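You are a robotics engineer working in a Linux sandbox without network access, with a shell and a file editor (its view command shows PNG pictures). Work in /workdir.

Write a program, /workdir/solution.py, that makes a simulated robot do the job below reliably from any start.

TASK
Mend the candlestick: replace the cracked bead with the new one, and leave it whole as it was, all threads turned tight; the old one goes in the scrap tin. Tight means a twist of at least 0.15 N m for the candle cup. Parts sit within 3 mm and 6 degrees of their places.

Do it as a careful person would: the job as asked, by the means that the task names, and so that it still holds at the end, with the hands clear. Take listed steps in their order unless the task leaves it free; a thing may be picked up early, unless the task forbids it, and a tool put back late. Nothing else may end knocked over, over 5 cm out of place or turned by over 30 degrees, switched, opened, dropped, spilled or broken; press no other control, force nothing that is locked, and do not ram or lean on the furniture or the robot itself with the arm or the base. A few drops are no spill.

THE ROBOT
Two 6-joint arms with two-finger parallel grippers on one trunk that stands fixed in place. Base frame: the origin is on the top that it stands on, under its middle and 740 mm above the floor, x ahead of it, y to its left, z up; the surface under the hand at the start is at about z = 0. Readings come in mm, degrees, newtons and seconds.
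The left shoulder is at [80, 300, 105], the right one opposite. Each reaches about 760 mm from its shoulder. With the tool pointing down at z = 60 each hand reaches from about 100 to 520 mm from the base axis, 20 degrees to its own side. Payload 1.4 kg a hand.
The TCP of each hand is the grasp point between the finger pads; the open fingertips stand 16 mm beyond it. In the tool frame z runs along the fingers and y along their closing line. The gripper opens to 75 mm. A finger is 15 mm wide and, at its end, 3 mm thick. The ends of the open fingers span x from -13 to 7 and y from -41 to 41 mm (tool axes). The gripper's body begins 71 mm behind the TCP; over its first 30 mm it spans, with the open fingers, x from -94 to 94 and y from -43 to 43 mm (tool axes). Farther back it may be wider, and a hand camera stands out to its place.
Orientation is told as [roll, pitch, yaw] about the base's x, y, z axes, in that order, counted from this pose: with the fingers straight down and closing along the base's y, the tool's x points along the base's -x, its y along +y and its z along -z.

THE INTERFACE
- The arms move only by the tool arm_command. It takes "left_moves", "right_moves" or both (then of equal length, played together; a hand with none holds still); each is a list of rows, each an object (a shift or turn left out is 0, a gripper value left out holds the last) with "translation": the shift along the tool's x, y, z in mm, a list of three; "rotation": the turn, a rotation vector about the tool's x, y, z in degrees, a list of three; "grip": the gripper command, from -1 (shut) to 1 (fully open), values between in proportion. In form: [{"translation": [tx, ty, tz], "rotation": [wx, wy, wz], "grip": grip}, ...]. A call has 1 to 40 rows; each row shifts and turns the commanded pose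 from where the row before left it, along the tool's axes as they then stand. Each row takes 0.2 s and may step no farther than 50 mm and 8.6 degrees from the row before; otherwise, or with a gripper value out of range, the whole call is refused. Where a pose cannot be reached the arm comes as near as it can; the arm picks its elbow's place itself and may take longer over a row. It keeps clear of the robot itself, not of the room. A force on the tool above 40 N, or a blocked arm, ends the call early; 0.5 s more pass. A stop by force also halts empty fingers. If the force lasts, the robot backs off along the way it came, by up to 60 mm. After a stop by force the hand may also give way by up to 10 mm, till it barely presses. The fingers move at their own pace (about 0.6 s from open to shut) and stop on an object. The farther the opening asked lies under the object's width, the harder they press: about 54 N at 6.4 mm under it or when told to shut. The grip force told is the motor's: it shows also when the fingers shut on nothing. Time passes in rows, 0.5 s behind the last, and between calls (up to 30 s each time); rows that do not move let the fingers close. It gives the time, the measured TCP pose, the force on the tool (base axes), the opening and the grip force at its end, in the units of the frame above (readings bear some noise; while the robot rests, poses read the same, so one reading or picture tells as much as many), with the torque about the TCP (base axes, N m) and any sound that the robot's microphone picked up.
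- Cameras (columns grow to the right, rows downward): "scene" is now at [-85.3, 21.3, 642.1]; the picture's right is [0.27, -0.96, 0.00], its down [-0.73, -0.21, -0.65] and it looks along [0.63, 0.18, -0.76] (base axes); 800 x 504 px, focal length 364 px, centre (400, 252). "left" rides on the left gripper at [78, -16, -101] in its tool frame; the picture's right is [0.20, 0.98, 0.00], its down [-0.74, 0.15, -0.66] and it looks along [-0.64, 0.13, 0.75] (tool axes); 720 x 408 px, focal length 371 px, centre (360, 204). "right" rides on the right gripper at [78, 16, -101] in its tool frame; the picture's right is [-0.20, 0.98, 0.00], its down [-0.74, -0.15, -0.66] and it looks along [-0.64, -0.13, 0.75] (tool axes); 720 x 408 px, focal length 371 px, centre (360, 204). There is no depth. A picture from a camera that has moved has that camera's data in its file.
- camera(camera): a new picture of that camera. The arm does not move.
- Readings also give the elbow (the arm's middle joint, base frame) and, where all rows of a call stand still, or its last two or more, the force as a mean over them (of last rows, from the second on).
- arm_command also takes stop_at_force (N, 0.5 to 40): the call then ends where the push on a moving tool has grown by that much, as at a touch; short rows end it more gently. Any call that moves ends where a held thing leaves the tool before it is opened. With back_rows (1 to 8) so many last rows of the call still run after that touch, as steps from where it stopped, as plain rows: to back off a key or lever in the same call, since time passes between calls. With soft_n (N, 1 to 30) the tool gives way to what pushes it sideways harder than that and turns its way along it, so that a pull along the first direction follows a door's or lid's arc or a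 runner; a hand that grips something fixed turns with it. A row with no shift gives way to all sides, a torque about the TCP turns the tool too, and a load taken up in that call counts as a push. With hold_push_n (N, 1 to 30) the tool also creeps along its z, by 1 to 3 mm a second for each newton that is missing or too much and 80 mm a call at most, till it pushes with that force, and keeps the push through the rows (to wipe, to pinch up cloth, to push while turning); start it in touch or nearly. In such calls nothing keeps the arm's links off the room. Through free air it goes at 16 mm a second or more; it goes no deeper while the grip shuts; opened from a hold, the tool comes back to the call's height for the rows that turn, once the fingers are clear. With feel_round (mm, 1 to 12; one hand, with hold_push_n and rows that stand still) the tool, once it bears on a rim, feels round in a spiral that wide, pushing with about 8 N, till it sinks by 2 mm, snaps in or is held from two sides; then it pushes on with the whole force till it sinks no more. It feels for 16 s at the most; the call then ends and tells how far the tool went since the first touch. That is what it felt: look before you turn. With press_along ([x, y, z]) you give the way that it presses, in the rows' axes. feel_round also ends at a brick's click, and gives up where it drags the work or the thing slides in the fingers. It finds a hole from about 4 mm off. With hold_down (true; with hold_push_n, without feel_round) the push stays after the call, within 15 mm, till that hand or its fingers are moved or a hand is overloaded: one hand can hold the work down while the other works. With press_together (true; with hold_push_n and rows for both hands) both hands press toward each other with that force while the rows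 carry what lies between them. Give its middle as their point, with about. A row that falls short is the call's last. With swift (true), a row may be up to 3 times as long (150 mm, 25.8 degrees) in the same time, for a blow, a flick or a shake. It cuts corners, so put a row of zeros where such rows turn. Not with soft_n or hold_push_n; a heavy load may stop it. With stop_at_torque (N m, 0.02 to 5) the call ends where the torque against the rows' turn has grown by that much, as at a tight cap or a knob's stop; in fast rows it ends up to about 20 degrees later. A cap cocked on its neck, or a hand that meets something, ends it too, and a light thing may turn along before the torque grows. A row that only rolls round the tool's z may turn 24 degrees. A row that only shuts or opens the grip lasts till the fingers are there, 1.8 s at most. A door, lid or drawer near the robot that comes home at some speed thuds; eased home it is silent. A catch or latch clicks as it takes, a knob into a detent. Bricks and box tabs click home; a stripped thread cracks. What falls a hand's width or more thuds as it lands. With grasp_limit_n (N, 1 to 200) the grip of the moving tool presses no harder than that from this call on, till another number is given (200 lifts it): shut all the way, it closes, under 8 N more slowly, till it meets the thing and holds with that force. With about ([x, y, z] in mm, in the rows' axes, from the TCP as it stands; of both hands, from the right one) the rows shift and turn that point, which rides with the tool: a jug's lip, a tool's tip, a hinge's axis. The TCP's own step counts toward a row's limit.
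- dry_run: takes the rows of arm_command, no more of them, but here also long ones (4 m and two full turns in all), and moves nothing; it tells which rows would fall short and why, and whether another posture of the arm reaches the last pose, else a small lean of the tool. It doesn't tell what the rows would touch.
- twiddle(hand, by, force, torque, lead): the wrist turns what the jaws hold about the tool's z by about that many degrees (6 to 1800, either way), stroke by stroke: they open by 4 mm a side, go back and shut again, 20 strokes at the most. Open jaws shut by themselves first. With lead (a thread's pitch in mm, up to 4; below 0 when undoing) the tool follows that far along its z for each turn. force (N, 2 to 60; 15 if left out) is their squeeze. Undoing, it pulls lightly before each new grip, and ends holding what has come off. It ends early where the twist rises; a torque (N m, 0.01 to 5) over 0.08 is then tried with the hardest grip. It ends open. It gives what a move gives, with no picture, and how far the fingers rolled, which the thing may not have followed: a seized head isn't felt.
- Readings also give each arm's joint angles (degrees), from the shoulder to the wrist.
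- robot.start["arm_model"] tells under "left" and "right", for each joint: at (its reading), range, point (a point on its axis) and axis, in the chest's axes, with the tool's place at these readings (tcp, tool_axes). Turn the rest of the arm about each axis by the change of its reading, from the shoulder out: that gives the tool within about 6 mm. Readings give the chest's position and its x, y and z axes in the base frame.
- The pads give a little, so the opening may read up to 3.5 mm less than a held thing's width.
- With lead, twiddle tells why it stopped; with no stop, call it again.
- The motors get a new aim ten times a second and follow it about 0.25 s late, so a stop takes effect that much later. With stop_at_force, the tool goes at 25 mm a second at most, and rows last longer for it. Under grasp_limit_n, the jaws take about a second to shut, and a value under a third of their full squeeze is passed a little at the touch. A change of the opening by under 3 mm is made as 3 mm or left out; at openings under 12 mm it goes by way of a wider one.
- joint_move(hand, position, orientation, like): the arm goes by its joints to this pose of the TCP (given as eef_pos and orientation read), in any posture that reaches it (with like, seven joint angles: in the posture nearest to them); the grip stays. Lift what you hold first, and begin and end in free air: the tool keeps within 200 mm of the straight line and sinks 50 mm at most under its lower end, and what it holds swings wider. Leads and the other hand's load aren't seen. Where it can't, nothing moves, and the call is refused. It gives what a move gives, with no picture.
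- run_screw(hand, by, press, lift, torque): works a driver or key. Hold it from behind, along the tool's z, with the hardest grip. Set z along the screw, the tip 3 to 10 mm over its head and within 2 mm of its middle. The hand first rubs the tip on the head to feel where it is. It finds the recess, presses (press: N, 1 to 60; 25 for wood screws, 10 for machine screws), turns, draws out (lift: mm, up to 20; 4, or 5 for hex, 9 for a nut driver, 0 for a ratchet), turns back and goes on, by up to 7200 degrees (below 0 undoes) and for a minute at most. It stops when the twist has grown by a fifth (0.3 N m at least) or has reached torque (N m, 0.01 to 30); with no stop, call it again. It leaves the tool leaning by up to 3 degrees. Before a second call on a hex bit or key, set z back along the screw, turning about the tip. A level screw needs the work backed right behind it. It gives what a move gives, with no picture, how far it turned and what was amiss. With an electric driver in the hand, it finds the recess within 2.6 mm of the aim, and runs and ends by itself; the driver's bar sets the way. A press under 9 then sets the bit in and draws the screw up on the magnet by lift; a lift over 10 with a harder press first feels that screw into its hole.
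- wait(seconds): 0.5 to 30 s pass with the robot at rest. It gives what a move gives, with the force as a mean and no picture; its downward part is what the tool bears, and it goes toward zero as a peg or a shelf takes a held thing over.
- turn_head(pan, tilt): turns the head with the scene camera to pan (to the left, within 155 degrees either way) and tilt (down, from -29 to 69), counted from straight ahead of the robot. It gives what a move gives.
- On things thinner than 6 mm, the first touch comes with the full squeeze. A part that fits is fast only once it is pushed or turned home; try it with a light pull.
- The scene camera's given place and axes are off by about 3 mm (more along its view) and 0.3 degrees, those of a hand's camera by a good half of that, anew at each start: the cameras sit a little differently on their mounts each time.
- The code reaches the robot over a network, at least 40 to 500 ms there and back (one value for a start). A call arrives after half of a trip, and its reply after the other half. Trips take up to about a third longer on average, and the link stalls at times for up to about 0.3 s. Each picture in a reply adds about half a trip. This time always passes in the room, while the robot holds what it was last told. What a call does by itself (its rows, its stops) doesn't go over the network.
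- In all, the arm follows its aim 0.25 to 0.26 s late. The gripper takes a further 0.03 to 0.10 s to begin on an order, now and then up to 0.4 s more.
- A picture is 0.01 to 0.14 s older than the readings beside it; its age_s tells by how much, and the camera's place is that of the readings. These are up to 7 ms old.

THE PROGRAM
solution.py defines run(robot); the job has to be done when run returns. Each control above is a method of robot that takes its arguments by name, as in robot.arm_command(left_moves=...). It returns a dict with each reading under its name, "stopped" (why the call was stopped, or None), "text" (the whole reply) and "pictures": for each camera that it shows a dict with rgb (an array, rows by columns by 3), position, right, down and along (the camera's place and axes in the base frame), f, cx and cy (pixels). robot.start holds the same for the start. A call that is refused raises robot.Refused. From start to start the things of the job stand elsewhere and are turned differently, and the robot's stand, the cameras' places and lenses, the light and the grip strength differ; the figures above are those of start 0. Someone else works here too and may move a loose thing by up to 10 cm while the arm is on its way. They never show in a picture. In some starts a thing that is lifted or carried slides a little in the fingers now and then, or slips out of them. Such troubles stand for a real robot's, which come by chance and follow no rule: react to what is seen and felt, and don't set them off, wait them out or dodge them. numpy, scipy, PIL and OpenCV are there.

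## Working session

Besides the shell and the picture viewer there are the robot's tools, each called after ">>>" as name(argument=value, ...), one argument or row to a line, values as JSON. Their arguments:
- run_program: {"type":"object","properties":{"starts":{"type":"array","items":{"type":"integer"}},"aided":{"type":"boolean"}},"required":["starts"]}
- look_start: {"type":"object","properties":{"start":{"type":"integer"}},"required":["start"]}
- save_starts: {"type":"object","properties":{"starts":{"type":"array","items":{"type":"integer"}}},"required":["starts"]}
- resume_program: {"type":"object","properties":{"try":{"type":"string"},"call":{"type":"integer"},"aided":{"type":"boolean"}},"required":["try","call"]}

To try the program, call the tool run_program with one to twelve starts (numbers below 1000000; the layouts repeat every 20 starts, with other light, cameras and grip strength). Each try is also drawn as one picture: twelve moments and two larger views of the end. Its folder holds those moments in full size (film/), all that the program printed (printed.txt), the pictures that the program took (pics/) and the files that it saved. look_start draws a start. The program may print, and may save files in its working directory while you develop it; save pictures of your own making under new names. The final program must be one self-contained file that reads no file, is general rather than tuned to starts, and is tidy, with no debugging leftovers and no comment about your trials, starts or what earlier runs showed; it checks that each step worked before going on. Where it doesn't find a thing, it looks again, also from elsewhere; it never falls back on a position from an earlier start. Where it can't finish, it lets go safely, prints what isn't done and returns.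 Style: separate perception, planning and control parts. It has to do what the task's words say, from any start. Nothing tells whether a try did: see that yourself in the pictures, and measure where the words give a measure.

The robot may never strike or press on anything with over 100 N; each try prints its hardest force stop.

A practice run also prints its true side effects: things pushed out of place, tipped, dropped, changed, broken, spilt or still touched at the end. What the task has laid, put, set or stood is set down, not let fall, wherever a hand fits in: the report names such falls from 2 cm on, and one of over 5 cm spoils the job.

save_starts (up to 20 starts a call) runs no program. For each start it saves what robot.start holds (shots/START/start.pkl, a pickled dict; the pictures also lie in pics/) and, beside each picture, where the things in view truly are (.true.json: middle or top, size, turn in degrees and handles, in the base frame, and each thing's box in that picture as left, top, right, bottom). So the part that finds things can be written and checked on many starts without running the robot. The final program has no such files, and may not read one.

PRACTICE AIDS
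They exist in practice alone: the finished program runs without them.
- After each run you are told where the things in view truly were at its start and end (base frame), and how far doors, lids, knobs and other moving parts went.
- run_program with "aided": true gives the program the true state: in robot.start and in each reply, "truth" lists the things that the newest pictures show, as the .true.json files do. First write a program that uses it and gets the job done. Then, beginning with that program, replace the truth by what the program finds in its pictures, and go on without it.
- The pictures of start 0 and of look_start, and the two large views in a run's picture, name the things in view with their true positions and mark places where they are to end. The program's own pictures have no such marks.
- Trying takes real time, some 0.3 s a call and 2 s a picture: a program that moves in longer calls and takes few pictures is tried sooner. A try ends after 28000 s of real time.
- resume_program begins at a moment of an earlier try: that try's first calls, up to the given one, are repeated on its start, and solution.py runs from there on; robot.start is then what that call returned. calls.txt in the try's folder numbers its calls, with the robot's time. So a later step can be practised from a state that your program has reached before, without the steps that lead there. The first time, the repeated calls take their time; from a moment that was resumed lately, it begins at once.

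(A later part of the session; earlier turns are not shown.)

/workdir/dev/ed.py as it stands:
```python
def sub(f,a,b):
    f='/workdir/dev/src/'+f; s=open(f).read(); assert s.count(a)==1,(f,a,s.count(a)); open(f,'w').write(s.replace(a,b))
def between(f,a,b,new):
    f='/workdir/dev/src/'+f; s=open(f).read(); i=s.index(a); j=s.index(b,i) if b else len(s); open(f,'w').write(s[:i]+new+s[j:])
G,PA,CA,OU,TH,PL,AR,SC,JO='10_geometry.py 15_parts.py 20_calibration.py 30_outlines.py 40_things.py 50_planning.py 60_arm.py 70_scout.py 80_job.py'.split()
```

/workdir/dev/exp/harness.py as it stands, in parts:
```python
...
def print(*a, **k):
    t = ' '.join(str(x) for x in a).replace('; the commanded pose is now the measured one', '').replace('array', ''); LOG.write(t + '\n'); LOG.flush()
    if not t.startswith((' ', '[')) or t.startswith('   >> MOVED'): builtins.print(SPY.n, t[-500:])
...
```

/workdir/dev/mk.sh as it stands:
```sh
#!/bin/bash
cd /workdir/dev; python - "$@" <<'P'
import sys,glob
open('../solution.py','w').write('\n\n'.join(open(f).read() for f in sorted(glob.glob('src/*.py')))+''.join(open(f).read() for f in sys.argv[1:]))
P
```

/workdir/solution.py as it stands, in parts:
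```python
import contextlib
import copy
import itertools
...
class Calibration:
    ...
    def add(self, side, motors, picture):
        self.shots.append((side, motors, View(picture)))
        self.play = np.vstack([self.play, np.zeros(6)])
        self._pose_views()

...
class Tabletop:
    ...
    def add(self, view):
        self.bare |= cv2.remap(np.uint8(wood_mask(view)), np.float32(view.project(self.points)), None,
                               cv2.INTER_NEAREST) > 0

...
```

```bash
cd /workdir/dev; cat src/50_planning.py; python - <<'P'
import ast,re,collections
src=open('/workdir/solution.py').read()
t=ast.parse(src)
names=collections.Counter(re.findall(r'[A-Za-z_]\w*',src))
defs=set()
for n in ast.walk(t):
    if isinstance(n,(ast.FunctionDef,ast.ClassDef)): defs.add(n.name)
    if isinstance(n,ast.Name) and isinstance(n.ctx,ast.Store): defs.add(n.id)
    if isinstance(n,ast.Attribute) and isinstance(n.ctx,ast.Store): defs.add(n.attr)
    if isinstance(n,ast.arg): defs.add(n.arg)
    if isinstance(n,ast.alias): defs.add((n.asname or n.name))
print('UNUSED',[d for d in defs if names[d]<2])
for f in ast.walk(t):
    if isinstance(f,ast.FunctionDef):
        loads={n.id for n in ast.walk(f) if isinstance(n,ast.Name) and isinstance(n.ctx,ast.Load)}
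        st={n.id for n in ast.walk(f) if isinstance(n,ast.Name) and isinstance(n.ctx,ast.Store)}|{a.arg for a in f.args.args}
        u=[s for s in st-loads if s not in('_','self')]
        if u: print(f.name,u)
P
```

```text
# ======================================================================================
# Planning: what stands where, and poses and routes that keep clear of it.
# ======================================================================================

GRASP_DEPTH = 9.0                                 # from the TCP toward the fingertips to a part's axis
FINGER_SPHERES = np.array([                       # tool x, distance from the pad, tool z, radius
    (-1, 1, 11, 5), (-10, 2, 2, 6), (1, 2, -1, 6), (-21, 4, -14, 9), (-3, 4, -16, 9), (-33, 8, -34, 12),
    (-16, 9, -33, 12), (0, 9, -33, 12), (-4, 17, -53, 15), (-30, 15, -54, 14), (-56, 10, -56, 11),
    (-80, 6, -59, 10)], float)
HAND_SPHERES = np.array([(x, y, -83, 14) for x in (-82, -44, -5) for y in (-34, -11, 11, 34)]
                        + [(-44, 0, -112, 36), (-44, 0, -160, 42), (20, 0, -104, 20), (50, 0, -106, 20)], float)
CAMERA_SPHERES = np.array([(86, -28, -110, 19), (86, -8, -110, 19)], float)
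ROBOT_POSTS = [(0, 0, 50, 650), (60, 300, 60, 110), (60, -300, 60, 110), (60, 235, 45, 6), (60, -235, 45, 6)]


@dataclass
class Layout:
    """What the robot knows of the table. Places and poses are those of the middles of undersides."""

    leaflet: np.ndarray
    tabletop: Tabletop
    threaded: list
    loose: dict
    stick: np.ndarray = None
    tin: Box = None
    pad: Box = None
    wall: float = 520.0                           # its y, to the left of the table
    cup_turns: float = 0.0                        # by which the cup has been unscrewed

    @property
    def cup_rise(self):
        return np.clip(self.cup_turns, 0, THREAD_TURNS) * THREAD_PITCH

    @property
    def profile(self):
        return stack_profile(self.threaded, self.cup_rise)

    @property
    def boxes(self):
        return [box for box in (self.tin, self.pad) if box]

    @property
    def poses(self):
        """Those of all the parts that are known, on the rod or loose."""
        return {part: make_pose(self.seat(n)) for n, part in enumerate(self.threaded)} | self.loose

    def seat(self, count):
        """The place of the part that has so many others under it on the rod."""
        return self.stick + (stack_height(MENDED[:count]) + self.cup_rise * (MENDED[count] is CUP)) * UP

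    def is_on_table(self, place):
        return (place[0] > -90 and place[1] < self.wall + 15
                and all(apart(place, (x, y)) > radius - 15 for x, y, radius, top in ROBOT_POSTS if top > 50))

    def floor_at(self, place):
        """The height of what a thing at this place lies on."""
        return max(box.floor * (box.outside(place) < 0) for box in self.boxes)

    def cup_grip(self, heading):
        """The pose in which the jaws hold the cup by its lip."""
        return make_pose(self.stick + (stack_height(MENDED) - 3.5 + self.cup_rise) * UP, leaning(heading, 45))

    def posts(self, without=()):
        """The obstacles as upright cylinders: rows of x, y, radius and top."""
        posts = list(ROBOT_POSTS)
        if self.stick is not None:
            tiers = [(47, 7), (36, 14), (25, 20)]
            if "stack" not in without:
                tiers += [(14, stack_height([])), (ROD_RADIUS, ROD_TOP)]
                tiers += [(part.radius, stack_height(self.threaded[:n + 1])) for n, part in enumerate(self.threaded)]
            posts += [(*self.stick[:2], *tier) for tier in tiers]
        for part, pose in self.loose.items():
            if part not in without:
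                upright, (x, y, z) = abs(pose[2, 2]) > 0.9, part.middle(pose)
                posts.append((x, y, part.radius, z + part.height / 2) if upright
                             else (x, y, np.hypot(part.radius, part.height / 2), z + part.radius))
        return np.array(posts, float)

    def gaps(self, points, without=()):
        """How far each point is from the nearest obstacle."""
        posts = self.posts(without)
        aside = np.linalg.norm(points[:, None, :2] - posts[:, :2], axis=2) - posts[:, 2]
        gaps = np.hypot(np.maximum(aside, 0), np.maximum(points[:, None, 2] - posts[:, 3], 0)).min(axis=1)
        return np.min([gaps, *(box.gaps(points) for box in self.boxes if box not in without)], axis=0)

    def sight_gap(self, eye, target, without):
        """How near the line of sight passes by an obstacle, short of the target."""
        return self.gaps(np.linspace(eye, target, 20)[:-4], without).min()


def arm_spheres(arm, pose, opening):
    """The hand with what it holds, the forearm and the upper arm, each as rows of x, y, z and radius."""
    pieces = [HAND_SPHERES, CAMERA_SPHERES * (1, arm.model.sign, 1, 1)]
    pieces += [(FINGER_SPHERES + (0, opening / 2, 0, 0)) * (1, side, 1, 1) for side in (-1, 1)]
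    if arm.held:
        radius, height = arm.held.radius - 6, arm.held.height
        rims = [ahead(angle) * radius + z * UP for angle in range(0, 360, 45) for z in (6, height / 2, height - 6)]
        pieces.append(np.c_[apply(arm.hold, rims), np.full(len(rims), 6)])
    hand = np.vstack(pieces)
    hand[:, :3] = apply(pose, hand[:, :3])
    _, axes, (_, shoulder, elbow, hinge, wrist, _) = arm.model.chain(arm.model.motors_for(pose))
    over = unit(np.cross(hinge - elbow, axes[2]))
    motor = np.linspace(wrist, hinge, 4)[:2] + 64 * arm.model.sign * axes[4]
    forearm = np.vstack([np.linspace(elbow, hinge, 6) + np.outer([0, 18, 14, 10, 8, 0], over), motor])
    return (hand, np.c_[forearm, [58, 44, 44, 44, 50, 44, 44, 40]],
            np.c_[np.linspace(shoulder, elbow, 12), np.full(12, 37)])


def sphere_gaps(spheres, others):
    """How far each of the spheres is from the nearest of the others."""
    return (cdist(spheres[:, :3], others[:, :3]) - others[:, 3]).min(axis=1) - spheres[:, 3]


def planned_hold(part, lean, tilt=0.0, turn=0.0):
    """The pose of a part in the tool's frame, when it is taken with this lean.

    It lies at this tilt, its top toward the hand's heading, or with a turn of 90 degrees toward one of the jaws.
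    """
    pose, axes = part.posed(part.depth(tilt) * UP, tilt, turn), leaning(0, lean)
    point = part.middle(pose) if turn else apply(pose, part.grip_height * UP)
    return inverse(make_pose(at_height(point, max(point[2], 9)) - GRASP_DEPTH * axes[:, 2], axes)) @ pose


def as_gripped(part, pose, heading):
    """The tilt and the turn, as for planned_hold, into which jaws with this heading swivel a loose part."""
    across = pose[:3, 2] @ ahead(heading + 90)
    if abs(across) > 0.9:
        return tilt_of(pose), 90 * np.sign(across)
    return heading_of((pose[2, 2], pose[:3, 2] @ ahead(heading))), 0


def by_ends(hold):
    return abs(hold[1, 2]) > 0.7


def upright_lean(hold):
    """The lean of the fingers at which a part that is held in this way, not by its ends, is upright."""
    return -heading_of((-hold[2, 2], hold[0, 2]))


def jaw_span(part, hold):
    return part.height if by_ends(hold) else 2 * part.radius


def jaw_opening(part, hold):
    return min(jaw_span(part, hold) + 22, 75)


def carrying(hold, place, heading):
    """The tool pose that puts a part, held in this way, upright at this place."""
    return make_pose(place, rot(2, heading)) @ inverse(hold)


def foot_press(stick, heading, out=24, height=19):
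    """The pose in which the shut fingers, one above the other, bear on the dome of the foot."""
    axes = leaning(heading, 50) @ rot(2, 90)
    return make_pose(stick - out * ahead(heading) + height * UP - 16 * axes[:, 2], axes)


def backed_off(pose, back, up):
    return shifted(pose, up * UP - back * ahead(heading_of(pose[:3, 2])))


def off_rod(pose):
    """Where the hand waits before a grasp at the rod."""
    return backed_off(pose, 55, 12)


def off_table(pose):
    """Where the hand waits before a grasp on the table."""
    return pose @ make_pose(-60 * UP)


def lifted(pose):
    """Where the hand is after it has taken a part from the table, and before it sets one down."""
    return shifted(pose, 45 * UP)


def way_between(first, last):
    return [first, *blend(first, last, 22, 90)]


def ways_at_table(pose):
    return [*way_between(pose, off_table(pose)), lifted(pose)]


class Planner:
    """Chooses poses and routes for one arm."""

    OTHER_ARM_MARGIN, WORKING_ARM_MARGIN = 25.0, 45.0

    def __init__(self, arm, layout):
        self.arm, self.other, self.layout = arm, arm.other, layout
        self.model = arm.model
        self.trail = []                           # the stops of the last routes, which lead out of tight corners
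        self.misses = []                          # the poses of grips on the table that came to nothing

    def bearing(self, place):
        return heading_of(place - self.model.base)

    def gaps(self, poses, opening, without=(), other_poses=()):
        """For each pose, the least gap (mm) between the arm and anything else.

        With "table" left out, the fingertips and what they hold may touch it, and brush what stands on it.
        """
        arms = [arm_spheres(self.arm, pose, opening) for pose in poses]
        spheres = np.vstack([piece for hand, forearm, _ in arms for piece in (hand, forearm)])
        local = apply(inverse(self.layout.leaflet), spheres[:, :3])
        outside = np.c_[np.abs(local[:, :2]) - LEAFLET_HALF_SIZE, -local[:, 2]]
        others = np.vstack([piece for pose in [self.other.pose, *other_poses]
                            for piece in arm_spheres(self.other, pose, self.other.opening)])
        margin = self.WORKING_ARM_MARGIN if other_poses else self.OTHER_ARM_MARGIN
        low, tips = "table" in without, ("table" in without) & (spheres[:, 3] <= 6)
        gaps = np.min([self.layout.gaps(spheres[:, :3], without) - spheres[:, 3] + 4 * low + 5 * tips,
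                       np.where(tips, np.inf, spheres[:, 2] - spheres[:, 3] + 5 * low),
                       np.linalg.norm(np.maximum(outside, 0), axis=1) - spheres[:, 3] + 9 * tips,
                       self.layout.wall - spheres[:, 1] - spheres[:, 3],
                       sphere_gaps(spheres, others) - margin], axis=0)
        to_itself = [sphere_gaps(hand, upper_arm).min() for hand, _, upper_arm in arms]
        return np.minimum(gaps.reshape(len(poses), -1).min(axis=1), to_itself)

    def room(self, poses, opening, without=(), other_poses=()):
        """The least gap at any of these poses; -inf where one of them is out of reach."""
        if min(self.model.slack(pose) for pose in poses) < 2 or any(map(self.arm.has_failed_at, poses)):
            return -np.inf
        return self.gaps(poses, opening, without, other_poses).min()

    def best_heading(self, place, poses_for, opening, without=(), offsets=range(-75, 76, 15), usual=0, drawback=None):
        """The heading, near the arm's own bearing, for which the given poses have the most room."""
        merits = {}
        for spacing, least_room in ((offsets.step, 8), (3, 5)):
            for offset in range(offsets.start, offsets.stop, spacing) if not merits else ():
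                heading = self.bearing(place) + offset
                room = self.room(poses_for(heading), opening, without)
                if room > least_room:
                    merits[heading] = min(room, 25) - abs(offset - usual) / 10 - (drawback(heading) if drawback else 0)
        return max(merits, key=merits.get, default=None)

    def route(self, goal, opening):
        """Legs, each a list of poses, on the shortest clear way from where the hand is to the goal."""
        ends = [self.arm.goal_pose, goal]
        end_gaps = self.gaps(ends, opening)

        def clear(poses, margin):
            away = cdist([pose[:3, 3] for pose in poses], [end[:3, 3] for end in ends])
            need = np.minimum((end_gaps - 1.5 + 0.15 * away).min(axis=1), margin)
            return np.all(self.gaps(poses, opening) >= need)

        for count, margin in ((0, 15), (30, 15), (120, 15), (100, 7)):
            stops = ends + [pose for pose in self._stops(ends, count)
                            if self.model.slack(pose) > 3 and clear([pose], margin)]
            angles = np.array([self.model.motors_for(pose) for pose in stops])
            costs, legs = cdist(angles, angles) + 15, {}
            for _ in range(300):
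                before = dijkstra(costs, indices=0, return_predecessors=True)[1]
                if before[1] < 0:
                    break
                path = [1]
                while path[0] != 0:
                    path.insert(0, before[path[0]])
                for a, b in itertools.pairwise(path):
                    if (a, b) not in legs:
                        legs[a, b] = self.swing(stops[a], stops[b])
                        if not clear(legs[a, b], margin):
                            costs[a, b] = costs[b, a] = np.inf
                            break
                else:
                    self.trail = self.trail[-8:] + [stops[n] for n in path[:-1]]
                    return [legs[pair] for pair in itertools.pairwise(path)]
        return None

    def _stops(self, ends, count):
        """Poses by which a route may go: back from and above its ends, earlier ones, and scattered ones."""
        if count == 0:
            return []
        stops = [backed_off(end, back, up) @ make_pose(np.zeros(3), rot(1, -up / 10)) for end in ends
                 for back in (0, 45, 100) for up in (0, 45, 100, 170) if back or up]
        stops += self.trail
        chance, bearings = np.random.default_rng(count), [self.bearing(end[:3, 3]) for end in ends]
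        for _ in range(count):
            bearing = chance.uniform(min(bearings) - 30, max(bearings) + 30)
            place = at_height(self.model.base + chance.uniform(200, 400) * ahead(bearing), chance.uniform(90, 330))
            stops.append(make_pose(place, leaning(bearing + chance.uniform(-40, 40), chance.uniform(25, 65))))
        for end in ends * (count // 2 - 15):
            stops.append(self.model.true_pose(self.model.motors_for(end) + chance.normal(0, chance.uniform(5, 25), 6)))
        return stops

    def swing(self, first, last):
        """Poses on the way that the joints take evenly, eased at both ends."""
        a, b = self.model.motors_for(first), self.model.motors_for(last)
        count = len(blend(first, last, 20, 4.5)) + 1
        shares = (1 - np.cos(np.pi * np.arange(1, count + 1) / count)) / 2
        return [self.model.true_pose(a + (b - a) * share) for share in shares]

    def look_pose(self, target, distance, headings, dips, without, other_poses=()):
        """The first pose with room in which the camera sees the target between the open fingers."""
        eye = self.model.mount[:3, 3]
        sighted = eye + distance * unit(Calibration.OPEN_FINGERTIPS.mean(axis=0) - eye)
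        for heading, dip in itertools.product(headings, dips):
            axes = leaning(heading, 57 - dip)
            pose = make_pose(target - axes @ sighted, axes)
            if (self.layout.sight_gap(apply(pose, eye), target, without) > 15
                    and self.room([pose], 75, other_poses=other_poses) > 16):
                return pose
        return None

    def look_poses(self, target, distance, dips, without):
        """Poses for two looks at the target, one from each side; the nearer comes first."""
        offsets = np.array([28, 42, 56, 70, 85, 18])
        poses = [self.look_pose(target, distance, self.bearing(target) + side * offsets, dips, without)
                 for side in (-1, 1)]
        if all(pose is None for pose in poses):
            poses = [self.look_pose(target, distance, [self.bearing(target)], dips, without)]
        return sorted((pose for pose in poses if pose is not None),
                      key=lambda pose: np.linalg.norm(pose[:3, 3] - self.arm.pose[:3, 3]))

    def watch_poses(self, working):
        """Poses in which the camera sees the rod's tip from the side, while the other hand has this pose there."""
        target = self.layout.stick + 150 * UP
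        headings = self.bearing(target) + np.arange(-60, 61, 10)
        along = {heading: ahead(heading) @ ahead(heading_of(working[:3, 2])) for heading in headings}
        headings = sorted((h for h in headings if -0.88 < along[h] < 0.35), key=lambda h: abs(along[h] + 0.3))
        poses = (self.look_pose(target, distance, [heading], (12, 24, 2), ["stack"], [working])
                 for heading in headings for distance in (240, 200, 280))
        return (pose for pose in poses if pose is not None)

    def stroke(self):
        """The first and last heading of the widest turn of the cup that the hand has room for."""
        headings = self.bearing(self.layout.stick) + np.arange(-50, 51, 10)
        ways = [[shifted(self.layout.cup_grip(heading), rise * UP) for rise in (0, 18, 36)] for heading in headings]
        labels, count = ndimage.label([self.room(way, 55, ["stack"]) > 10 for way in ways])
        widest = headings[labels == np.bincount(labels)[1:].argmax() + 1] if count else []
        return (widest[0], widest[-1]) if len(widest) > 2 else None

    def overview_poses(self):
        """Poses from which the camera sees much of the table, from above."""
        poses = [self.high_pose(bearing, 280, 22) for bearing in (5, 40, -30, -60)]
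        return [pose for pose in poses if self.room([pose], 75) > 15]

    def calibration_poses(self, chance):
        """Varied poses, from the arm's own side to the middle, that face the back of the table."""
        for y in np.linspace(330, 20, 10):
            while True:
                place = np.array([chance.uniform(220, 350), y * self.model.sign, chance.uniform(255, 320)])
                heading = heading_of(LEAFLET_ABOUT[:3, 3] - place) + chance.uniform(-25, 25)
                pose = make_pose(place, leaning(heading, chance.uniform(25, 48)) @ rot(2, chance.uniform(-25, 25)))
                if self.model.slack(pose) > 4:
                    yield pose
                    break

    def high_pose(self, bearing, reach=230, lean=42):
        heading = bearing * self.model.sign
        return make_pose(at_height(self.model.base + reach * ahead(heading), 260), leaning(heading, lean))

    def table_grip(self, part):
        """The best way to take a loose part so that it can be put upright: its merit, heading and hold."""
        pose, grips = self.layout.loose[part], [(-np.inf, None, None)]
        place, bearing, upright = part.middle(pose), self.bearing(pose[:3, 3]), tilt_of(pose) <= 15
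        first = bearing if upright else heading_of(pose[:3, 2])
        for heading in first + np.arange(0, 360, 15):
            tilt, turn = as_gripped(part, pose, heading)
            taken, offset = part.posed(place, tilt, heading + turn), abs((heading - bearing + 180) % 360 - 180)
            askew = np.degrees(np.arccos(min(taken[:3, 2] @ pose[:3, 2], 1)))
            if offset > 125 or askew > (70 if part.rests == BEAD_RESTS else 20):
                continue
            for lean in [part.lean, 20, 0, -20, 65] if upright else range(-42, 67, 6):
                hold = planned_hold(part, lean, tilt, turn)
                tool, needed = taken @ inverse(hold), upright_lean(hold)
                room = self.room(ways_at_table(tool), jaw_opening(part, hold), [part, "table"])
                unfit = 1.5 * max(needed - 42, -32 - needed, 0) if not turn else 120 + abs(lean - 20) / 5
                unfit = abs(lean - part.lean) if upright else min(unfit, 100 + unfit / 6)
                unfit += 40 * (abs(needed) - 42 > part.tipping and not turn)
                if room > 2:
                    merit = min(room, 25, 6 * room - 50) - offset / 10 - unfit - askew
                    grips.append((merit - self._awkwardness(part, place, tool), heading, hold))
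        return max(grips, key=lambda grip: grip[0])

    def _awkwardness(self, part, place, tool):
        """Of a grip: close to the arm's own base, hidden from its camera, or like one that has missed."""
        motors, eye = self.model.motors_for(tool), apply(off_table(tool), self.model.mount[:3, 3])
        return (80 * (apart(place, self.model.base) < 170) + 12 * (self.layout.sight_gap(eye, place, [part]) < 8)
                + 30 * sum(np.abs(motors - self.model.motors_for(miss)).max() < 20 for miss in self.misses))

    def parking_pose(self, part, hold, used):
        """A pose for the held part, as nearly upright as can be, on a bare place if possible not among the used."""
        tilts = [tilt for tilt in sorted(range(-180, 181, 6), key=abs)
                 if -52 < upright_lean(hold) - tilt < 58 and part.may_be_left_at(abs(tilt))]
        levels = [(self._free_spots(part, spacing, lanes, used), room)
                  for spacing, room, lanes in [(50, 15, 1), (28, 12, 1), (24, 9, 0.75)]]
        opening = jaw_opening(part, hold)
        for tilt, (spots, room) in itertools.product([87] if by_ends(hold) else tilts, levels):
            offsets = (0, 45, -45, 90, -90) if abs(tilt) < 14 else (180 * (tilt > 0), 90, -90, 135, -135, 45, -45)
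            for offset, spot in itertools.product(offsets, spots):
                pose = part.posed(spot + part.depth(tilt) * UP, tilt, self.bearing(spot) + offset)
                tool = pose @ inverse(hold)
                if all(self.room(poses, opening, ["table"]) > room for poses in ([tool], ways_at_table(tool))):
                    return pose
        return None

    def _free_spots(self, part, spacing, lane_share, used):
        """Bare places that leave room for all that is to come: first those near the candlestick, off the trunk."""
        layout, base = self.layout, self.model.base
        spots = np.array([at_height(base + reach * ahead(bearing * self.model.sign), 0)
                          for reach in range(240, 500, 15) for bearing in range(-85, 95, 3)])
        free = (layout.gaps(spots) > part.radius + spacing) & layout.tabletop.are_bare(spots, part.radius + spacing)
        for place, toward, width, length in self._lanes(part):
            way, offsets = unit(at_height(toward - place, 0)), spots - at_height(place, 0)
            aside = offsets - np.clip(offsets @ way, 0, length)[:, None] * way
            free &= np.linalg.norm(aside, axis=1) > lane_share * width + part.radius
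        return sorted(spots[free], key=lambda spot: apart(spot, layout.stick) + 0.5 * apart(spot, base)
                      + 10 * max(-55 - self.model.sign * self.bearing(spot), 0)
                      + 300 * sum(apart(spot, place) < 70 for place in used))

    def _lanes(self, part):
        """The ways to the things that are wanted before this part: place, shoulder, half width and length."""
        layout, bases = self.layout, (self.model.base, self.other.model.base)
        lanes = [(layout.stick, base, 100, 220) for base in bases]
        lanes += [(layout.tin.place, min(bases, key=lambda base: base[1]), 110, 160)]
        return lanes + [(pose[:3, 3], self.model.base, other.radius + 42, 180) for other, pose in layout.loose.items()
                        if other not in MENDED or part not in MENDED or MENDED.index(other) < MENDED.index(part)]
UNUSED []
as_gripped ['part']
```

```bash
cd /workdir/dev; grep -n as_gripped src/*.py *.py exp/*.py | cut -c1-150; sed -i 's/as_gripped(part, /as_gripped(/' src/*.py; cat > /tmp/e.py <<'E'
from ed import *
sub(G, "import contextlib\n", '''"""Mends the candlestick: its cracked bead goes in the scrap tin, and the new one takes its place.

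The arms are first calibrated on the printed leaflet. With the right hand bearing on the foot, the left one
unscrews the cup; the parts are then lifted off the rod and set down, the beads are exchanged, all is threaded
on again under the eye of the other hand's camera, and the cup is screwed tight.
"""

import contextlib
''')
E
PYTHONPATH=. python /tmp/e.py; ./mk.sh; grep -n as_gripped ../solution.py; python -c "import sys; sys.path.insert(0,'/workdir'); import solution"; tail -5 ../solution.py; grep -c 'open(' ../solution.py; cp -r src bak/src_061; cp ../solution.py bak/solution_061.py
```

```text
src/50_planning.py:124:def as_gripped(part, pose, heading):
src/50_planning.py:361:            tilt, turn = as_gripped(part, pose, heading)
src/80_job.py:169:        tilt, turn = as_gripped(part, loose[part], heading)
t48.py:8:print(as_gripped(NEW_BEAD,lay.loose[NEW_BEAD],20.), M.left.failures)
1145:def as_gripped(pose, heading):
1382:            tilt, turn = as_gripped(pose, heading)
2095:        tilt, turn = as_gripped(loose[part], heading)
        self.scout.rest(arm)


def run(robot):
    Mender(robot).mend()
0
```

>>> run_program(
  starts=[100,101,102,103,104,105,106,107,108,109,110,111],
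)

```text
start 100: the program ran to its end; ended at 1394 s after 658 calls; force stops 0; side effects: none; picture: runs/061_start100/film.png
truly, at the start (base frame, mm): candlestick foot middle [310.0, 150.0, 85.0], turned -117.0 degrees; new bead middle [328.0, 350.0, 22.0], turned -95.0 degrees; silver collar middle [310.0, 150.0, 70.0], turned -117.0 degrees; silver baluster middle [310.0, 150.0, 96.0], turned -117.0 degrees; silver collar middle [310.0, 150.0, 122.0], turned -117.0 degrees; drip pan middle [310.0, 150.0, 155.0], turned -117.0 degrees; candle cup middle [310.0, 150.0, 180.0], turned -117.0 degrees; cracked bead middle [310.0, 150.0, 50.0], turned -117.0 degrees; stick tin top [304.0, -136.0, 4.0], turned -80.0 degrees; black bead pad middle [328.0, 350.0, 4.0], turned -95.0 degrees; scrap tin middle [304.0, -136.0, 14.0], turned -80.0 degrees; candlestick leaflet middle [611.0, 62.0, 133.0], turned -85.0 degrees
truly, at the end (base frame, mm): candlestick foot middle [309.0, 149.0, 85.0], turned -116.0 degrees; new bead middle [309.0, 149.0, 50.0], turned -165.0 degrees; silver collar middle [310.0, 148.0, 70.0], turned -122.0 degrees; silver baluster middle [310.0, 149.0, 96.0], turned -107.0 degrees; silver collar middle [310.0, 149.0, 122.0], turned -115.0 degrees; jasper bead middle [310.0, 149.0, 138.0], turned -110.0 degrees; drip pan middle [310.0, 148.0, 155.0], turned -138.0 degrees; candle cup middle [309.0, 149.0, 180.0], turned -177.0 degrees; cracked bead middle [301.0, -142.0, 21.0], turned -120.0 degrees; stick tin top [304.0, -136.0, 4.0], turned -80.0 degrees; black bead pad middle [328.0, 350.0, 4.0], turned -95.0 degrees; scrap tin middle [304.0, -136.0, 14.0], turned -80.0 degrees
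Trouble: stopped in row 8 (left hand): the held thing left the tool; the commanded pose is now the measured one.
Trouble: stopped in row 5 (left hand): the held thing left the tool; the commanded pose is now the measured one.
The candlestick is mended, and the cracked bead is in the scrap tin.

start 101: the program ran to its end; ended at 1257 s after 656 calls; force stops 0; side effects: none; picture: runs/061_start101/film.png
truly, at the start (base frame, mm): candlestick foot middle [226.0, -52.0, 85.0], turned -103.0 degrees; new bead middle [277.0, 211.0, 22.0], turned -92.0 degrees; silver collar middle [226.0, -52.0, 70.0], turned -103.0 degrees; silver baluster middle [226.0, -52.0, 96.0], turned -103.0 degrees; silver collar middle [226.0, -52.0, 122.0], turned -103.0 degrees; drip pan middle [226.0, -52.0, 155.0], turned -103.0 degrees; candle cup middle [226.0, -52.0, 180.0], turned -103.0 degrees; cracked bead middle [226.0, -52.0, 50.0], turned -103.0 degrees; stick tin top [285.0, -207.0, 4.0], turned -70.0 degrees; scrap tin middle [285.0, -207.0, 14.0], turned -70.0 degrees; black bead pad middle [277.0, 211.0, 4.0], turned -92.0 degrees; candlestick leaflet middle [518.0, -7.0, 133.0], turned -80.0 degrees
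truly, at the end (base frame, mm): candlestick foot middle [227.0, -50.0, 85.0], turned -103.0 degrees; new bead middle [227.0, -51.0, 50.0], turned -179.0 degrees; silver collar middle [227.0, -51.0, 70.0], turned -105.0 degrees; silver baluster middle [227.0, -51.0, 96.0], turned -116.0 degrees; silver collar middle [227.0, -51.0, 122.0], turned -106.0 degrees; jasper bead middle [227.0, -51.0, 138.0], turned -105.0 degrees; drip pan middle [227.0, -51.0, 155.0], turned -104.0 degrees; candle cup middle [227.0, -50.0, 180.0], turned -152.0 degrees; cracked bead middle [272.0, -207.0, 18.0], turned 147.0 degrees; stick tin top [285.0, -207.0, 4.0], turned -70.0 degrees; black bead pad middle [277.0, 211.0, 4.0], turned -92.0 degrees; scrap tin middle [285.0, -207.0, 14.0], turned -70.0 degrees
The candlestick is mended, and the cracked bead is in the scrap tin.

start 102: the program ran to its end; ended at 1303 s after 640 calls; force stops 0; side effects: none; picture: runs/061_start102/film.png
truly, at the start (base frame, mm): candlestick foot middle [193.0, 152.0, 85.0], turned -61.0 degrees; new bead middle [256.0, 341.0, 22.0], turned -85.0 degrees; silver collar middle [193.0, 152.0, 70.0], turned -61.0 degrees; silver baluster middle [193.0, 152.0, 96.0], turned -61.0 degrees; silver collar middle [193.0, 152.0, 122.0], turned -61.0 degrees; drip pan middle [193.0, 152.0, 155.0], turned -61.0 degrees; candle cup middle [193.0, 152.0, 180.0], turned -61.0 degrees; cracked bead middle [193.0, 152.0, 50.0], turned -61.0 degrees; stick tin top [332.0, -65.0, 4.0], turned -66.0 degrees; black bead pad middle [256.0, 341.0, 4.0], turned -85.0 degrees; candlestick leaflet middle [553.0, 174.0, 133.0], turned -98.0 degrees; scrap tin middle [332.0, -65.0, 14.0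], turned -66.0 degrees
truly, at the end (base frame, mm): candlestick foot middle [194.0, 150.0, 85.0], turned -60.0 degrees; new bead middle [194.0, 150.0, 50.0], turned -176.0 degrees; silver collar middle [194.0, 149.0, 70.0], turned -59.0 degrees; silver baluster middle [194.0, 149.0, 96.0], turned -63.0 degrees; silver collar middle [194.0, 149.0, 122.0], turned -62.0 degrees; jasper bead middle [194.0, 150.0, 138.0], turned -47.0 degrees; drip pan middle [194.0, 149.0, 155.0], turned -48.0 degrees; candle cup middle [194.0, 150.0, 180.0], turned -121.0 degrees; cracked bead middle [318.0, -72.0, 18.0], turned -94.0 degrees; stick tin top [332.0, -65.0, 4.0], turned -66.0 degrees; black bead pad middle [256.0, 341.0, 4.0], turned -85.0 degrees; candlestick leaflet middle [553.0, 174.0, 133.0], turned -98.0 degrees
The candlestick is mended, and the cracked bead is in the scrap tin.

start 103: the program ran to its end; ended at 1423 s after 691 calls; force stops 0; side effects: none; picture: runs/061_start103/film.png
truly, at the start (base frame, mm): candlestick foot middle [127.0, 107.0, 85.0], turned -104.0 degrees; new bead middle [199.0, 367.0, 22.0], turned -92.0 degrees; silver collar middle [127.0, 107.0, 70.0], turned -104.0 degrees; silver baluster middle [127.0, 107.0, 96.0], turned -104.0 degrees; drip pan middle [127.0, 107.0, 155.0], turned -104.0 degrees; candle cup middle [127.0, 107.0, 180.0], turned -104.0 degrees; cracked bead middle [127.0, 107.0, 50.0], turned -104.0 degrees; stick tin top [204.0, -48.0, 4.0], turned -117.0 degrees; candlestick leaflet middle [470.0, 174.0, 133.0], turned -104.0 degrees; black bead pad middle [199.0, 367.0, 4.0], turned -92.0 degrees; scrap tin middle [204.0, -48.0, 14.0], turned -117.0 degrees
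truly, at the end (base frame, mm): candlestick foot middle [126.0, 107.0, 85.0], turned -104.0 degrees; new bead middle [126.0, 107.0, 50.0], turned 37.0 degrees; silver collar middle [126.0, 107.0, 70.0], turned 178.0 degrees; silver baluster middle [126.0, 107.0, 96.0], turned 180.0 degrees; silver collar middle [126.0, 107.0, 122.0], turned -149.0 degrees; jasper bead middle [126.0, 107.0, 138.0], turned -135.0 degrees; drip pan middle [126.0, 107.0, 155.0], turned -150.0 degrees; candle cup middle [126.0, 107.0, 180.0], turned -115.0 degrees; cracked bead middle [197.0, -59.0, 18.0], turned -134.0 degrees; stick tin top [204.0, -48.0, 4.0], turned -117.0 degrees; black bead pad middle [199.0, 367.0, 4.0], turned -92.0 degrees; candlestick leaflet middle [470.0, 174.0, 133.0], turned -104.0 degrees
The candlestick is mended, and the cracked bead is in the scrap tin.

start 104: the program ran to its end; ended at 829 s after 401 calls; force stops 0; side effects: none; picture: runs/061_start104/film.png
truly, at the start (base frame, mm): candlestick foot middle [243.0, 39.0, 85.0], turned -68.0 degrees; new bead middle [297.0, 199.0, 22.0], turned -73.0 degrees; silver collar middle [243.0, 39.0, 70.0], turned -68.0 degrees; silver baluster middle [243.0, 39.0, 96.0], turned -68.0 degrees; silver collar middle [243.0, 39.0, 122.0], turned -68.0 degrees; drip pan middle [243.0, 39.0, 155.0], turned -68.0 degrees; candle cup middle [243.0, 39.0, 180.0], turned -68.0 degrees; cracked bead middle [243.0, 39.0, 50.0], turned -68.0 degrees; stick tin top [316.0, -184.0, 4.0], turned -67.0 degrees; black bead pad middle [297.0, 199.0, 4.0], turned -73.0 degrees; scrap tin middle [316.0, -184.0, 14.0], turned -67.0 degrees; candlestick leaflet middle [587.0, 88.0, 133.0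], turned -91.0 degrees
truly, at the end (base frame, mm): candlestick foot middle [243.0, 39.0, 85.0], turned -68.0 degrees; new bead middle [297.0, 199.0, 22.0], turned -73.0 degrees; silver collar middle [243.0, 39.0, 70.0], turned -68.0 degrees; silver baluster middle [243.0, 39.0, 96.0], turned -68.0 degrees; silver collar middle [243.0, 39.0, 122.0], turned -68.0 degrees; jasper bead middle [243.0, 39.0, 138.0], turned -68.0 degrees; drip pan middle [243.0, 39.0, 155.0], turned -68.0 degrees; candle cup middle [243.0, 39.0, 180.0], turned -68.0 degrees; cracked bead middle [243.0, 39.0, 50.0], turned -68.0 degrees; stick tin top [316.0, -184.0, 4.0], turned -67.0 degrees; black bead pad middle [297.0, 199.0, 4.0], turned -73.0 degrees; scrap tin middle [316.0, -184.0, 14.0], turned -67.0 degrees
Trouble: the candlestick was not found.
Trouble: the candlestick was not found.
Trouble: the candlestick was not found.
Trouble: the candlestick was not found.
Trouble: the candlestick was not found.
Trouble: the candlestick was not found.
Trouble: the candlestick was not found.
Trouble: the candlestick was not found.
Trouble: the candlestick was not found.
Trouble: the candlestick was not found.
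Trouble: the candlestick was not found.
Trouble: the candlestick was not found.
Trouble: the candlestick was not found.
Trouble: the candlestick was not found.
Trouble: the candlestick was not found.
Trouble: the candlestick was not found.
Not done: the new bead is not on the rod; the cracked bead is not in the scrap tin; the candle cup has not been turned tight.

start 105: the program ran to its end; ended at 1264 s after 644 calls; force stops 0; side effects: none; picture: runs/061_start105/film.png
truly, at the start (base frame, mm): candlestick foot middle [313.0, 192.0, 85.0], turned -106.0 degrees; new bead middle [313.0, 305.0, 22.0], turned -107.0 degrees; silver collar middle [313.0, 192.0, 70.0], turned -106.0 degrees; silver baluster middle [313.0, 192.0, 96.0], turned -106.0 degrees; silver collar middle [313.0, 192.0, 122.0], turned -106.0 degrees; drip pan middle [313.0, 192.0, 155.0], turned -106.0 degrees; candle cup middle [313.0, 192.0, 180.0], turned -106.0 degrees; cracked bead middle [313.0, 192.0, 50.0], turned -106.0 degrees; stick tin top [259.0, -103.0, 4.0], turned -100.0 degrees; black bead pad middle [313.0, 305.0, 4.0], turned -107.0 degrees; candlestick leaflet middle [540.0, 163.0, 133.0], turned -82.0 degrees; scrap tin middle [259.0, -103.0, 14.0], turned -100.0 degrees
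truly, at the end (base frame, mm): candlestick foot middle [311.0, 189.0, 85.0], turned -104.0 degrees; new bead middle [311.0, 189.0, 50.0], turned -116.0 degrees; silver collar middle [312.0, 189.0, 70.0], turned -103.0 degrees; silver baluster middle [312.0, 189.0, 96.0], turned -109.0 degrees; silver collar middle [312.0, 189.0, 122.0], turned -109.0 degrees; jasper bead middle [312.0, 189.0, 138.0], turned -91.0 degrees; drip pan middle [312.0, 189.0, 155.0], turned -106.0 degrees; candle cup middle [311.0, 189.0, 180.0], turned -175.0 degrees; cracked bead middle [252.0, -109.0, 18.0], turned -122.0 degrees; stick tin top [259.0, -103.0, 4.0], turned -100.0 degrees; black bead pad middle [313.0, 305.0, 4.0], turned -107.0 degrees; scrap tin middle [259.0, -103.0, 14.0], turned -100.0 degrees; candlestick leaflet middle [540.0, 163.0, 133.0], turned -82.0 degrees
Trouble: the lower collar did not find the rod.
The candlestick is mended, and the cracked bead is in the scrap tin.

start 106: the program ran to its end; ended at 1225 s after 609 calls; force stops 0; side effects: none; picture: runs/061_start106/film.png
truly, at the start (base frame, mm): candlestick foot middle [342.0, 126.0, 85.0], turned -111.0 degrees; new bead middle [332.0, 270.0, 22.0], turned -97.0 degrees; silver collar middle [342.0, 126.0, 70.0], turned -111.0 degrees; silver baluster middle [342.0, 126.0, 96.0], turned -111.0 degrees; silver collar middle [342.0, 126.0, 122.0], turned -111.0 degrees; drip pan middle [342.0, 126.0, 155.0], turned -111.0 degrees; candle cup middle [342.0, 126.0, 180.0], turned -111.0 degrees; cracked bead middle [342.0, 126.0, 50.0], turned -111.0 degrees; stick tin top [330.0, -94.0, 4.0], turned -66.0 degrees; black bead pad middle [332.0, 270.0, 4.0],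 turned -97.0 degrees; scrap tin middle [330.0, -94.0, 14.0], turned -66.0 degrees; candlestick leaflet middle [579.0, 89.0, 133.0], turned -102.0 degrees
truly, at the end (base frame, mm): candlestick foot middle [344.0, 130.0, 85.0], turned -111.0 degrees; new bead middle [345.0, 130.0, 50.0], turned -170.0 degrees; silver collar middle [345.0, 130.0, 70.0], turned -111.0 degrees; silver baluster middle [345.0, 129.0, 96.0], turned -112.0 degrees; silver collar middle [345.0, 129.0, 122.0], turned -111.0 degrees; jasper bead middle [345.0, 130.0, 138.0], turned -38.0 degrees; drip pan middle [345.0, 129.0, 155.0], turned -112.0 degrees; candle cup middle [344.0, 130.0, 180.0], turned -160.0 degrees; cracked bead middle [326.0, -93.0, 21.0], turned -125.0 degrees; stick tin top [330.0, -94.0, 4.0], turned -66.0 degrees; black bead pad middle [331.0, 270.0, 4.0], turned -97.0 degrees; scrap tin middle [330.0, -94.0, 14.0], turned -66.0 degrees
Trouble: the candle cup is not where it was.
The candlestick is mended, and the cracked bead is in the scrap tin.

start 107: the program ran to its end; ended at 1177 s after 593 calls; force stops 0; side effects: none; picture: runs/061_start107/film.png
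truly, at the start (base frame, mm): candlestick foot middle [318.0, 116.0, 85.0], turned -124.0 degrees; new bead middle [332.0, 298.0, 22.0], turned -101.0 degrees; silver collar middle [318.0, 116.0, 70.0], turned -124.0 degrees; silver baluster middle [318.0, 116.0, 96.0], turned -124.0 degrees; silver collar middle [318.0, 116.0, 122.0], turned -124.0 degrees; drip pan middle [318.0, 116.0, 155.0], turned -124.0 degrees; candle cup middle [318.0, 116.0, 180.0], turned -124.0 degrees; cracked bead middle [318.0, 116.0, 50.0], turned -124.0 degrees; stick tin top [263.0, -79.0, 4.0], turned -75.0 degrees; black bead pad middle [332.0, 298.0, 4.0], turned -101.0 degrees; candlestick leaflet middle [562.0, 90.0, 133.0], turned -86.0 degrees; scrap tin middle [263.0, -79.0, 14.0], turned -75.0 degrees
truly, at the end (base frame, mm): candlestick foot middle [317.0, 115.0, 85.0], turned -122.0 degrees; new bead middle [318.0, 115.0, 50.0], turned 180.0 degrees; silver collar middle [318.0, 114.0, 70.0], turned -122.0 degrees; silver baluster middle [318.0, 115.0, 96.0], turned -121.0 degrees; silver collar middle [318.0, 114.0, 122.0], turned -122.0 degrees; jasper bead middle [318.0, 114.0, 138.0], turned -109.0 degrees; drip pan middle [318.0, 114.0, 155.0], turned -122.0 degrees; candle cup middle [317.0, 115.0, 180.0], turned 172.0 degrees; cracked bead middle [261.0, -79.0, 21.0], turned -113.0 degrees; stick tin top [263.0, -79.0, 4.0], turned -75.0 degrees; black bead pad middle [332.0, 298.0, 4.0], turned -101.0 degrees; scrap tin middle [263.0, -79.0, 14.0], turned -75.0 degrees
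The candlestick is mended, and the cracked bead is in the scrap tin.

start 108: the program ran to its end; ended at 1292 s after 657 calls; force stops 0; side effects: none; picture: runs/061_start108/film.png
truly, at the start (base frame, mm): candlestick foot middle [206.0, 147.0, 85.0], turned -117.0 degrees; new bead middle [332.0, 226.0, 22.0], turned -84.0 degrees; silver collar middle [206.0, 147.0, 70.0], turned -117.0 degrees; silver baluster middle [206.0, 147.0, 96.0], turned -117.0 degrees; silver collar middle [206.0, 147.0, 122.0], turned -117.0 degrees; drip pan middle [206.0, 147.0, 155.0], turned -117.0 degrees; candle cup middle [206.0, 147.0, 180.0], turned -117.0 degrees; cracked bead middle [206.0, 147.0, 50.0], turned -117.0 degrees; stick tin top [313.0, -186.0, 4.0], turned -104.0 degrees; black bead pad middle [332.0, 226.0, 4.0], turned -84.0 degrees; scrap tin middle [313.0, -186.0, 14.0], turned -104.0 degrees; candlestick leaflet middle [603.0, 23.0, 133.0], turned -89.0 degrees
truly, at the end (base frame, mm): candlestick foot middle [207.0, 147.0, 85.0], turned -113.0 degrees; new bead middle [207.0, 147.0, 50.0], turned -34.0 degrees; silver collar middle [208.0, 147.0, 70.0], turned -99.0 degrees; silver baluster middle [208.0, 147.0, 96.0], turned -116.0 degrees; silver collar middle [208.0, 147.0, 122.0], turned -132.0 degrees; jasper bead middle [208.0, 147.0, 138.0], turned -113.0 degrees; drip pan middle [207.0, 147.0, 155.0], turned -131.0 degrees; candle cup middle [207.0, 147.0, 180.0], turned -166.0 degrees; cracked bead middle [302.0, -188.0, 18.0], turned -168.0 degrees; stick tin top [313.0, -185.0, 4.0], turned -104.0 degrees; black bead pad middle [332.0, 226.0, 4.0], turned -84.0 degrees; scrap tin middle [313.0, -185.0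, 14.0], turned -104.0 degrees
Trouble: stopped in row 12 (right hand): the held thing left the tool; the commanded pose is now the measured one.
Trouble: stopped in row 6 (left hand): the held thing left the tool; the commanded pose is now the measured one.
The candlestick is mended, and the cracked bead is in the scrap tin.

start 109: the program ran to its end; ended at 1292 s after 635 calls; force stops 0; side effects: none; picture: runs/061_start109/film.png
truly, at the start (base frame, mm): candlestick foot middle [168.0, 94.0, 85.0], turned -119.0 degrees; new bead middle [294.0, 138.0, 22.0], turned -79.0 degrees; silver collar middle [168.0, 94.0, 70.0], turned -119.0 degrees; silver baluster middle [168.0, 94.0, 96.0], turned -119.0 degrees; silver collar middle [168.0, 94.0, 122.0], turned -119.0 degrees; drip pan middle [168.0, 94.0, 155.0], turned -119.0 degrees; candle cup middle [168.0, 94.0, 180.0], turned -119.0 degrees; cracked bead middle [168.0, 94.0, 50.0], turned -119.0 degrees; stick tin top [332.0, -237.0, 4.0], turned -96.0 degrees; scrap tin middle [332.0, -237.0, 14.0], turned -96.0 degrees; black bead pad middle [294.0, 138.0, 4.0], turned -79.0 degrees; candlestick leaflet middle [564.0, -68.0, 133.0], turned -75.0 degrees
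truly, at the end (base frame, mm): candlestick foot middle [167.0, 90.0, 85.0], turned -118.0 degrees; new bead middle [166.0, 90.0, 50.0], turned -34.0 degrees; silver collar middle [167.0, 90.0, 70.0], turned 172.0 degrees; silver baluster middle [167.0, 90.0, 96.0], turned 150.0 degrees; silver collar middle [167.0, 90.0, 122.0], turned -60.0 degrees; jasper bead middle [167.0, 90.0, 138.0], turned -150.0 degrees; drip pan middle [167.0, 90.0, 155.0], turned -151.0 degrees; candle cup middle [167.0, 90.0, 180.0], turned -158.0 degrees; cracked bead middle [320.0, -238.0, 18.0], turned 166.0 degrees; stick tin top [332.0, -237.0, 4.0], turned -96.0 degrees; scrap tin middle [332.0, -237.0, 14.0], turned -96.0 degrees; black bead pad middle [294.0, 138.0, 4.0], turned -79.0 degrees
The candlestick is mended, and the cracked bead is in the scrap tin.

start 110: the program ran to its end; ended at 1338 s after 637 calls; force stops 0; side effects: none; picture: runs/061_start110/film.png
truly, at the start (base frame, mm): candlestick foot middle [179.0, 68.0, 85.0], turned -118.0 degrees; new bead middle [237.0, 334.0, 22.0], turned -88.0 degrees; silver collar middle [179.0, 68.0, 70.0], turned -118.0 degrees; silver baluster middle [179.0, 68.0, 96.0], turned -118.0 degrees; silver collar middle [179.0, 68.0, 122.0], turned -118.0 degrees; drip pan middle [179.0, 68.0, 155.0], turned -118.0 degrees; candle cup middle [179.0, 68.0, 180.0], turned -118.0 degrees; cracked bead middle [179.0, 68.0, 50.0], turned -118.0 degrees; stick tin top [263.0, -135.0, 4.0], turned -59.0 degrees; black bead pad middle [237.0, 334.0, 4.0], turned -88.0 degrees; scrap tin middle [263.0, -135.0, 14.0], turned -59.0 degrees; candlestick leaflet middle [522.0, 2.0, 133.0], turned -80.0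 degrees
truly, at the end (base frame, mm): candlestick foot middle [178.0, 69.0, 85.0], turned -116.0 degrees; new bead middle [178.0, 69.0, 50.0], turned -103.0 degrees; silver collar middle [179.0, 69.0, 70.0], turned -103.0 degrees; silver baluster middle [179.0, 69.0, 96.0], turned -68.0 degrees; silver collar middle [178.0, 69.0, 122.0], turned -132.0 degrees; jasper bead middle [179.0, 69.0, 138.0], turned -119.0 degrees; drip pan middle [178.0, 69.0, 155.0], turned -88.0 degrees; candle cup middle [178.0, 69.0, 180.0], turned -177.0 degrees; cracked bead middle [252.0, -138.0, 18.0], turned -175.0 degrees; stick tin top [263.0, -135.0, 4.0], turned -59.0 degrees; black bead pad middle [237.0, 334.0, 4.0], turned -88.0 degrees; scrap tin middle [263.0, -135.0, 14.0], turned -59.0 degrees
The candlestick is mended, and the cracked bead is in the scrap tin.

start 111: the program ran to its end; ended at 1252 s after 648 calls; force stops 0; side effects: none; picture: runs/061_start111/film.png
truly, at the start (base frame, mm): candlestick foot middle [202.0, 73.0, 85.0], turned -68.0 degrees; new bead middle [275.0, 310.0, 22.0], turned -90.0 degrees; silver collar middle [202.0, 73.0, 70.0], turned -68.0 degrees; silver baluster middle [202.0, 73.0, 96.0], turned -68.0 degrees; silver collar middle [202.0, 73.0, 122.0], turned -68.0 degrees; drip pan middle [202.0, 73.0, 155.0], turned -68.0 degrees; candle cup middle [202.0, 73.0, 180.0], turned -68.0 degrees; cracked bead middle [202.0, 73.0, 50.0], turned -68.0 degrees; stick tin top [323.0, -113.0, 4.0], turned -98.0 degrees; black bead pad middle [275.0, 310.0, 4.0], turned -90.0 degrees; candlestick leaflet middle [534.0, 188.0, 133.0], turned -81.0 degrees; scrap tin middle [323.0, -113.0, 14.0], turned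 -98.0 degrees
truly, at the end (base frame, mm): candlestick foot middle [205.0, 66.0, 85.0], turned -62.0 degrees; new bead middle [205.0, 66.0, 50.0], turned 109.0 degrees; silver collar middle [205.0, 66.0, 70.0], turned -82.0 degrees; silver baluster middle [205.0, 66.0, 96.0], turned -82.0 degrees; silver collar middle [205.0, 66.0, 122.0], turned -59.0 degrees; jasper bead middle [204.0, 66.0, 138.0], turned -19.0 degrees; drip pan middle [205.0, 65.0, 155.0], turned -60.0 degrees; candle cup middle [205.0, 66.0, 180.0], turned -116.0 degrees; cracked bead middle [308.0, -119.0, 18.0], turned -101.0 degrees; stick tin top [323.0, -113.0, 4.0], turned -98.0 degrees; black bead pad middle [275.0, 310.0, 4.0], turned -90.0 degrees; candlestick leaflet middle [534.0, 188.0, 133.0], turned -81.0 degrees; scrap tin middle [323.0, -113.0, 14.0], turned -98.0 degrees
The candlestick is mended, and the cracked bead is in the scrap tin.
```

```bash
cd /workdir/runs/061_start104; ls; ls pics | head -80 | tr '\n' ' '; ls pics | wc -l; head -c 3000 calls.txt | cut -c1-120 | tail -30
```

```text
calls.txt
film
film.png
pics
printed.txt
solution.py
000_left.json 000_left.png 000_right.json 000_right.png 000_scene.json 000_scene.png 007_scene.json 007_scene.png 009_left.json 009_left.png 012_left.json 012_left.png 014_left.json 014_left.png 017_left.json 017_left.png 019_left.json 019_left.png 022_left.json 022_left.png 024_left.json 024_left.png 027_left.json 027_left.png 029_left.json 029_left.png 031_left.json 031_left.png 035_right.json 035_right.png 038_right.json 038_right.png 040_right.json 040_right.png 042_right.json 042_right.png 045_right.json 045_right.png 047_right.json 047_right.png 050_right.json 050_right.png 052_right.json 052_right.png 054_right.json 054_right.png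 057_right.json 057_right.png 060_scene.json 060_scene.png 061_scene.json 061_scene.png 062_scene.json 062_scene.png 065_left.json 065_left.png 069_left.json 069_left.png 070_scene.json 070_scene.png 072_left.json 072_left.png 076_left.json 076_left.png 077_scene.json 077_scene.png 079_left.json 079_left.png 083_left.json 083_left.png 084_scene.json 084_scene.png 088_scene.json 088_scene.png 089_scene.json 089_scene.png 090_scene.json 090_scene.png 092_left.json 092_left.png 432
119 231.2 s arm_command
120 231.3 s camera
121 233.9 s arm_command
122 236.9 s arm_command
123 237.1 s camera
124 238.3 s camera
125 241.0 s arm_command
126 241.2 s camera
127 244.4 s arm_command
128 246.7 s arm_command
129 246.8 s camera
130 248.0 s camera
131 250.6 s arm_command
132 250.8 s camera
133 253.2 s arm_command
134 256.3 s arm_command
135 256.4 s camera
136 257.7 s camera
137 264.0 s arm_command
138 264.2 s camera
139 266.1 s camera
140 266.5 s camera
141 273.1 s arm_command
142 273.2 s camera
143 275.8 s arm_command
144 278.9 s arm_command
145 279.1 s camera
146 280.3 s camera
147 283.6 s arm_command
148 283.7 s ca
```

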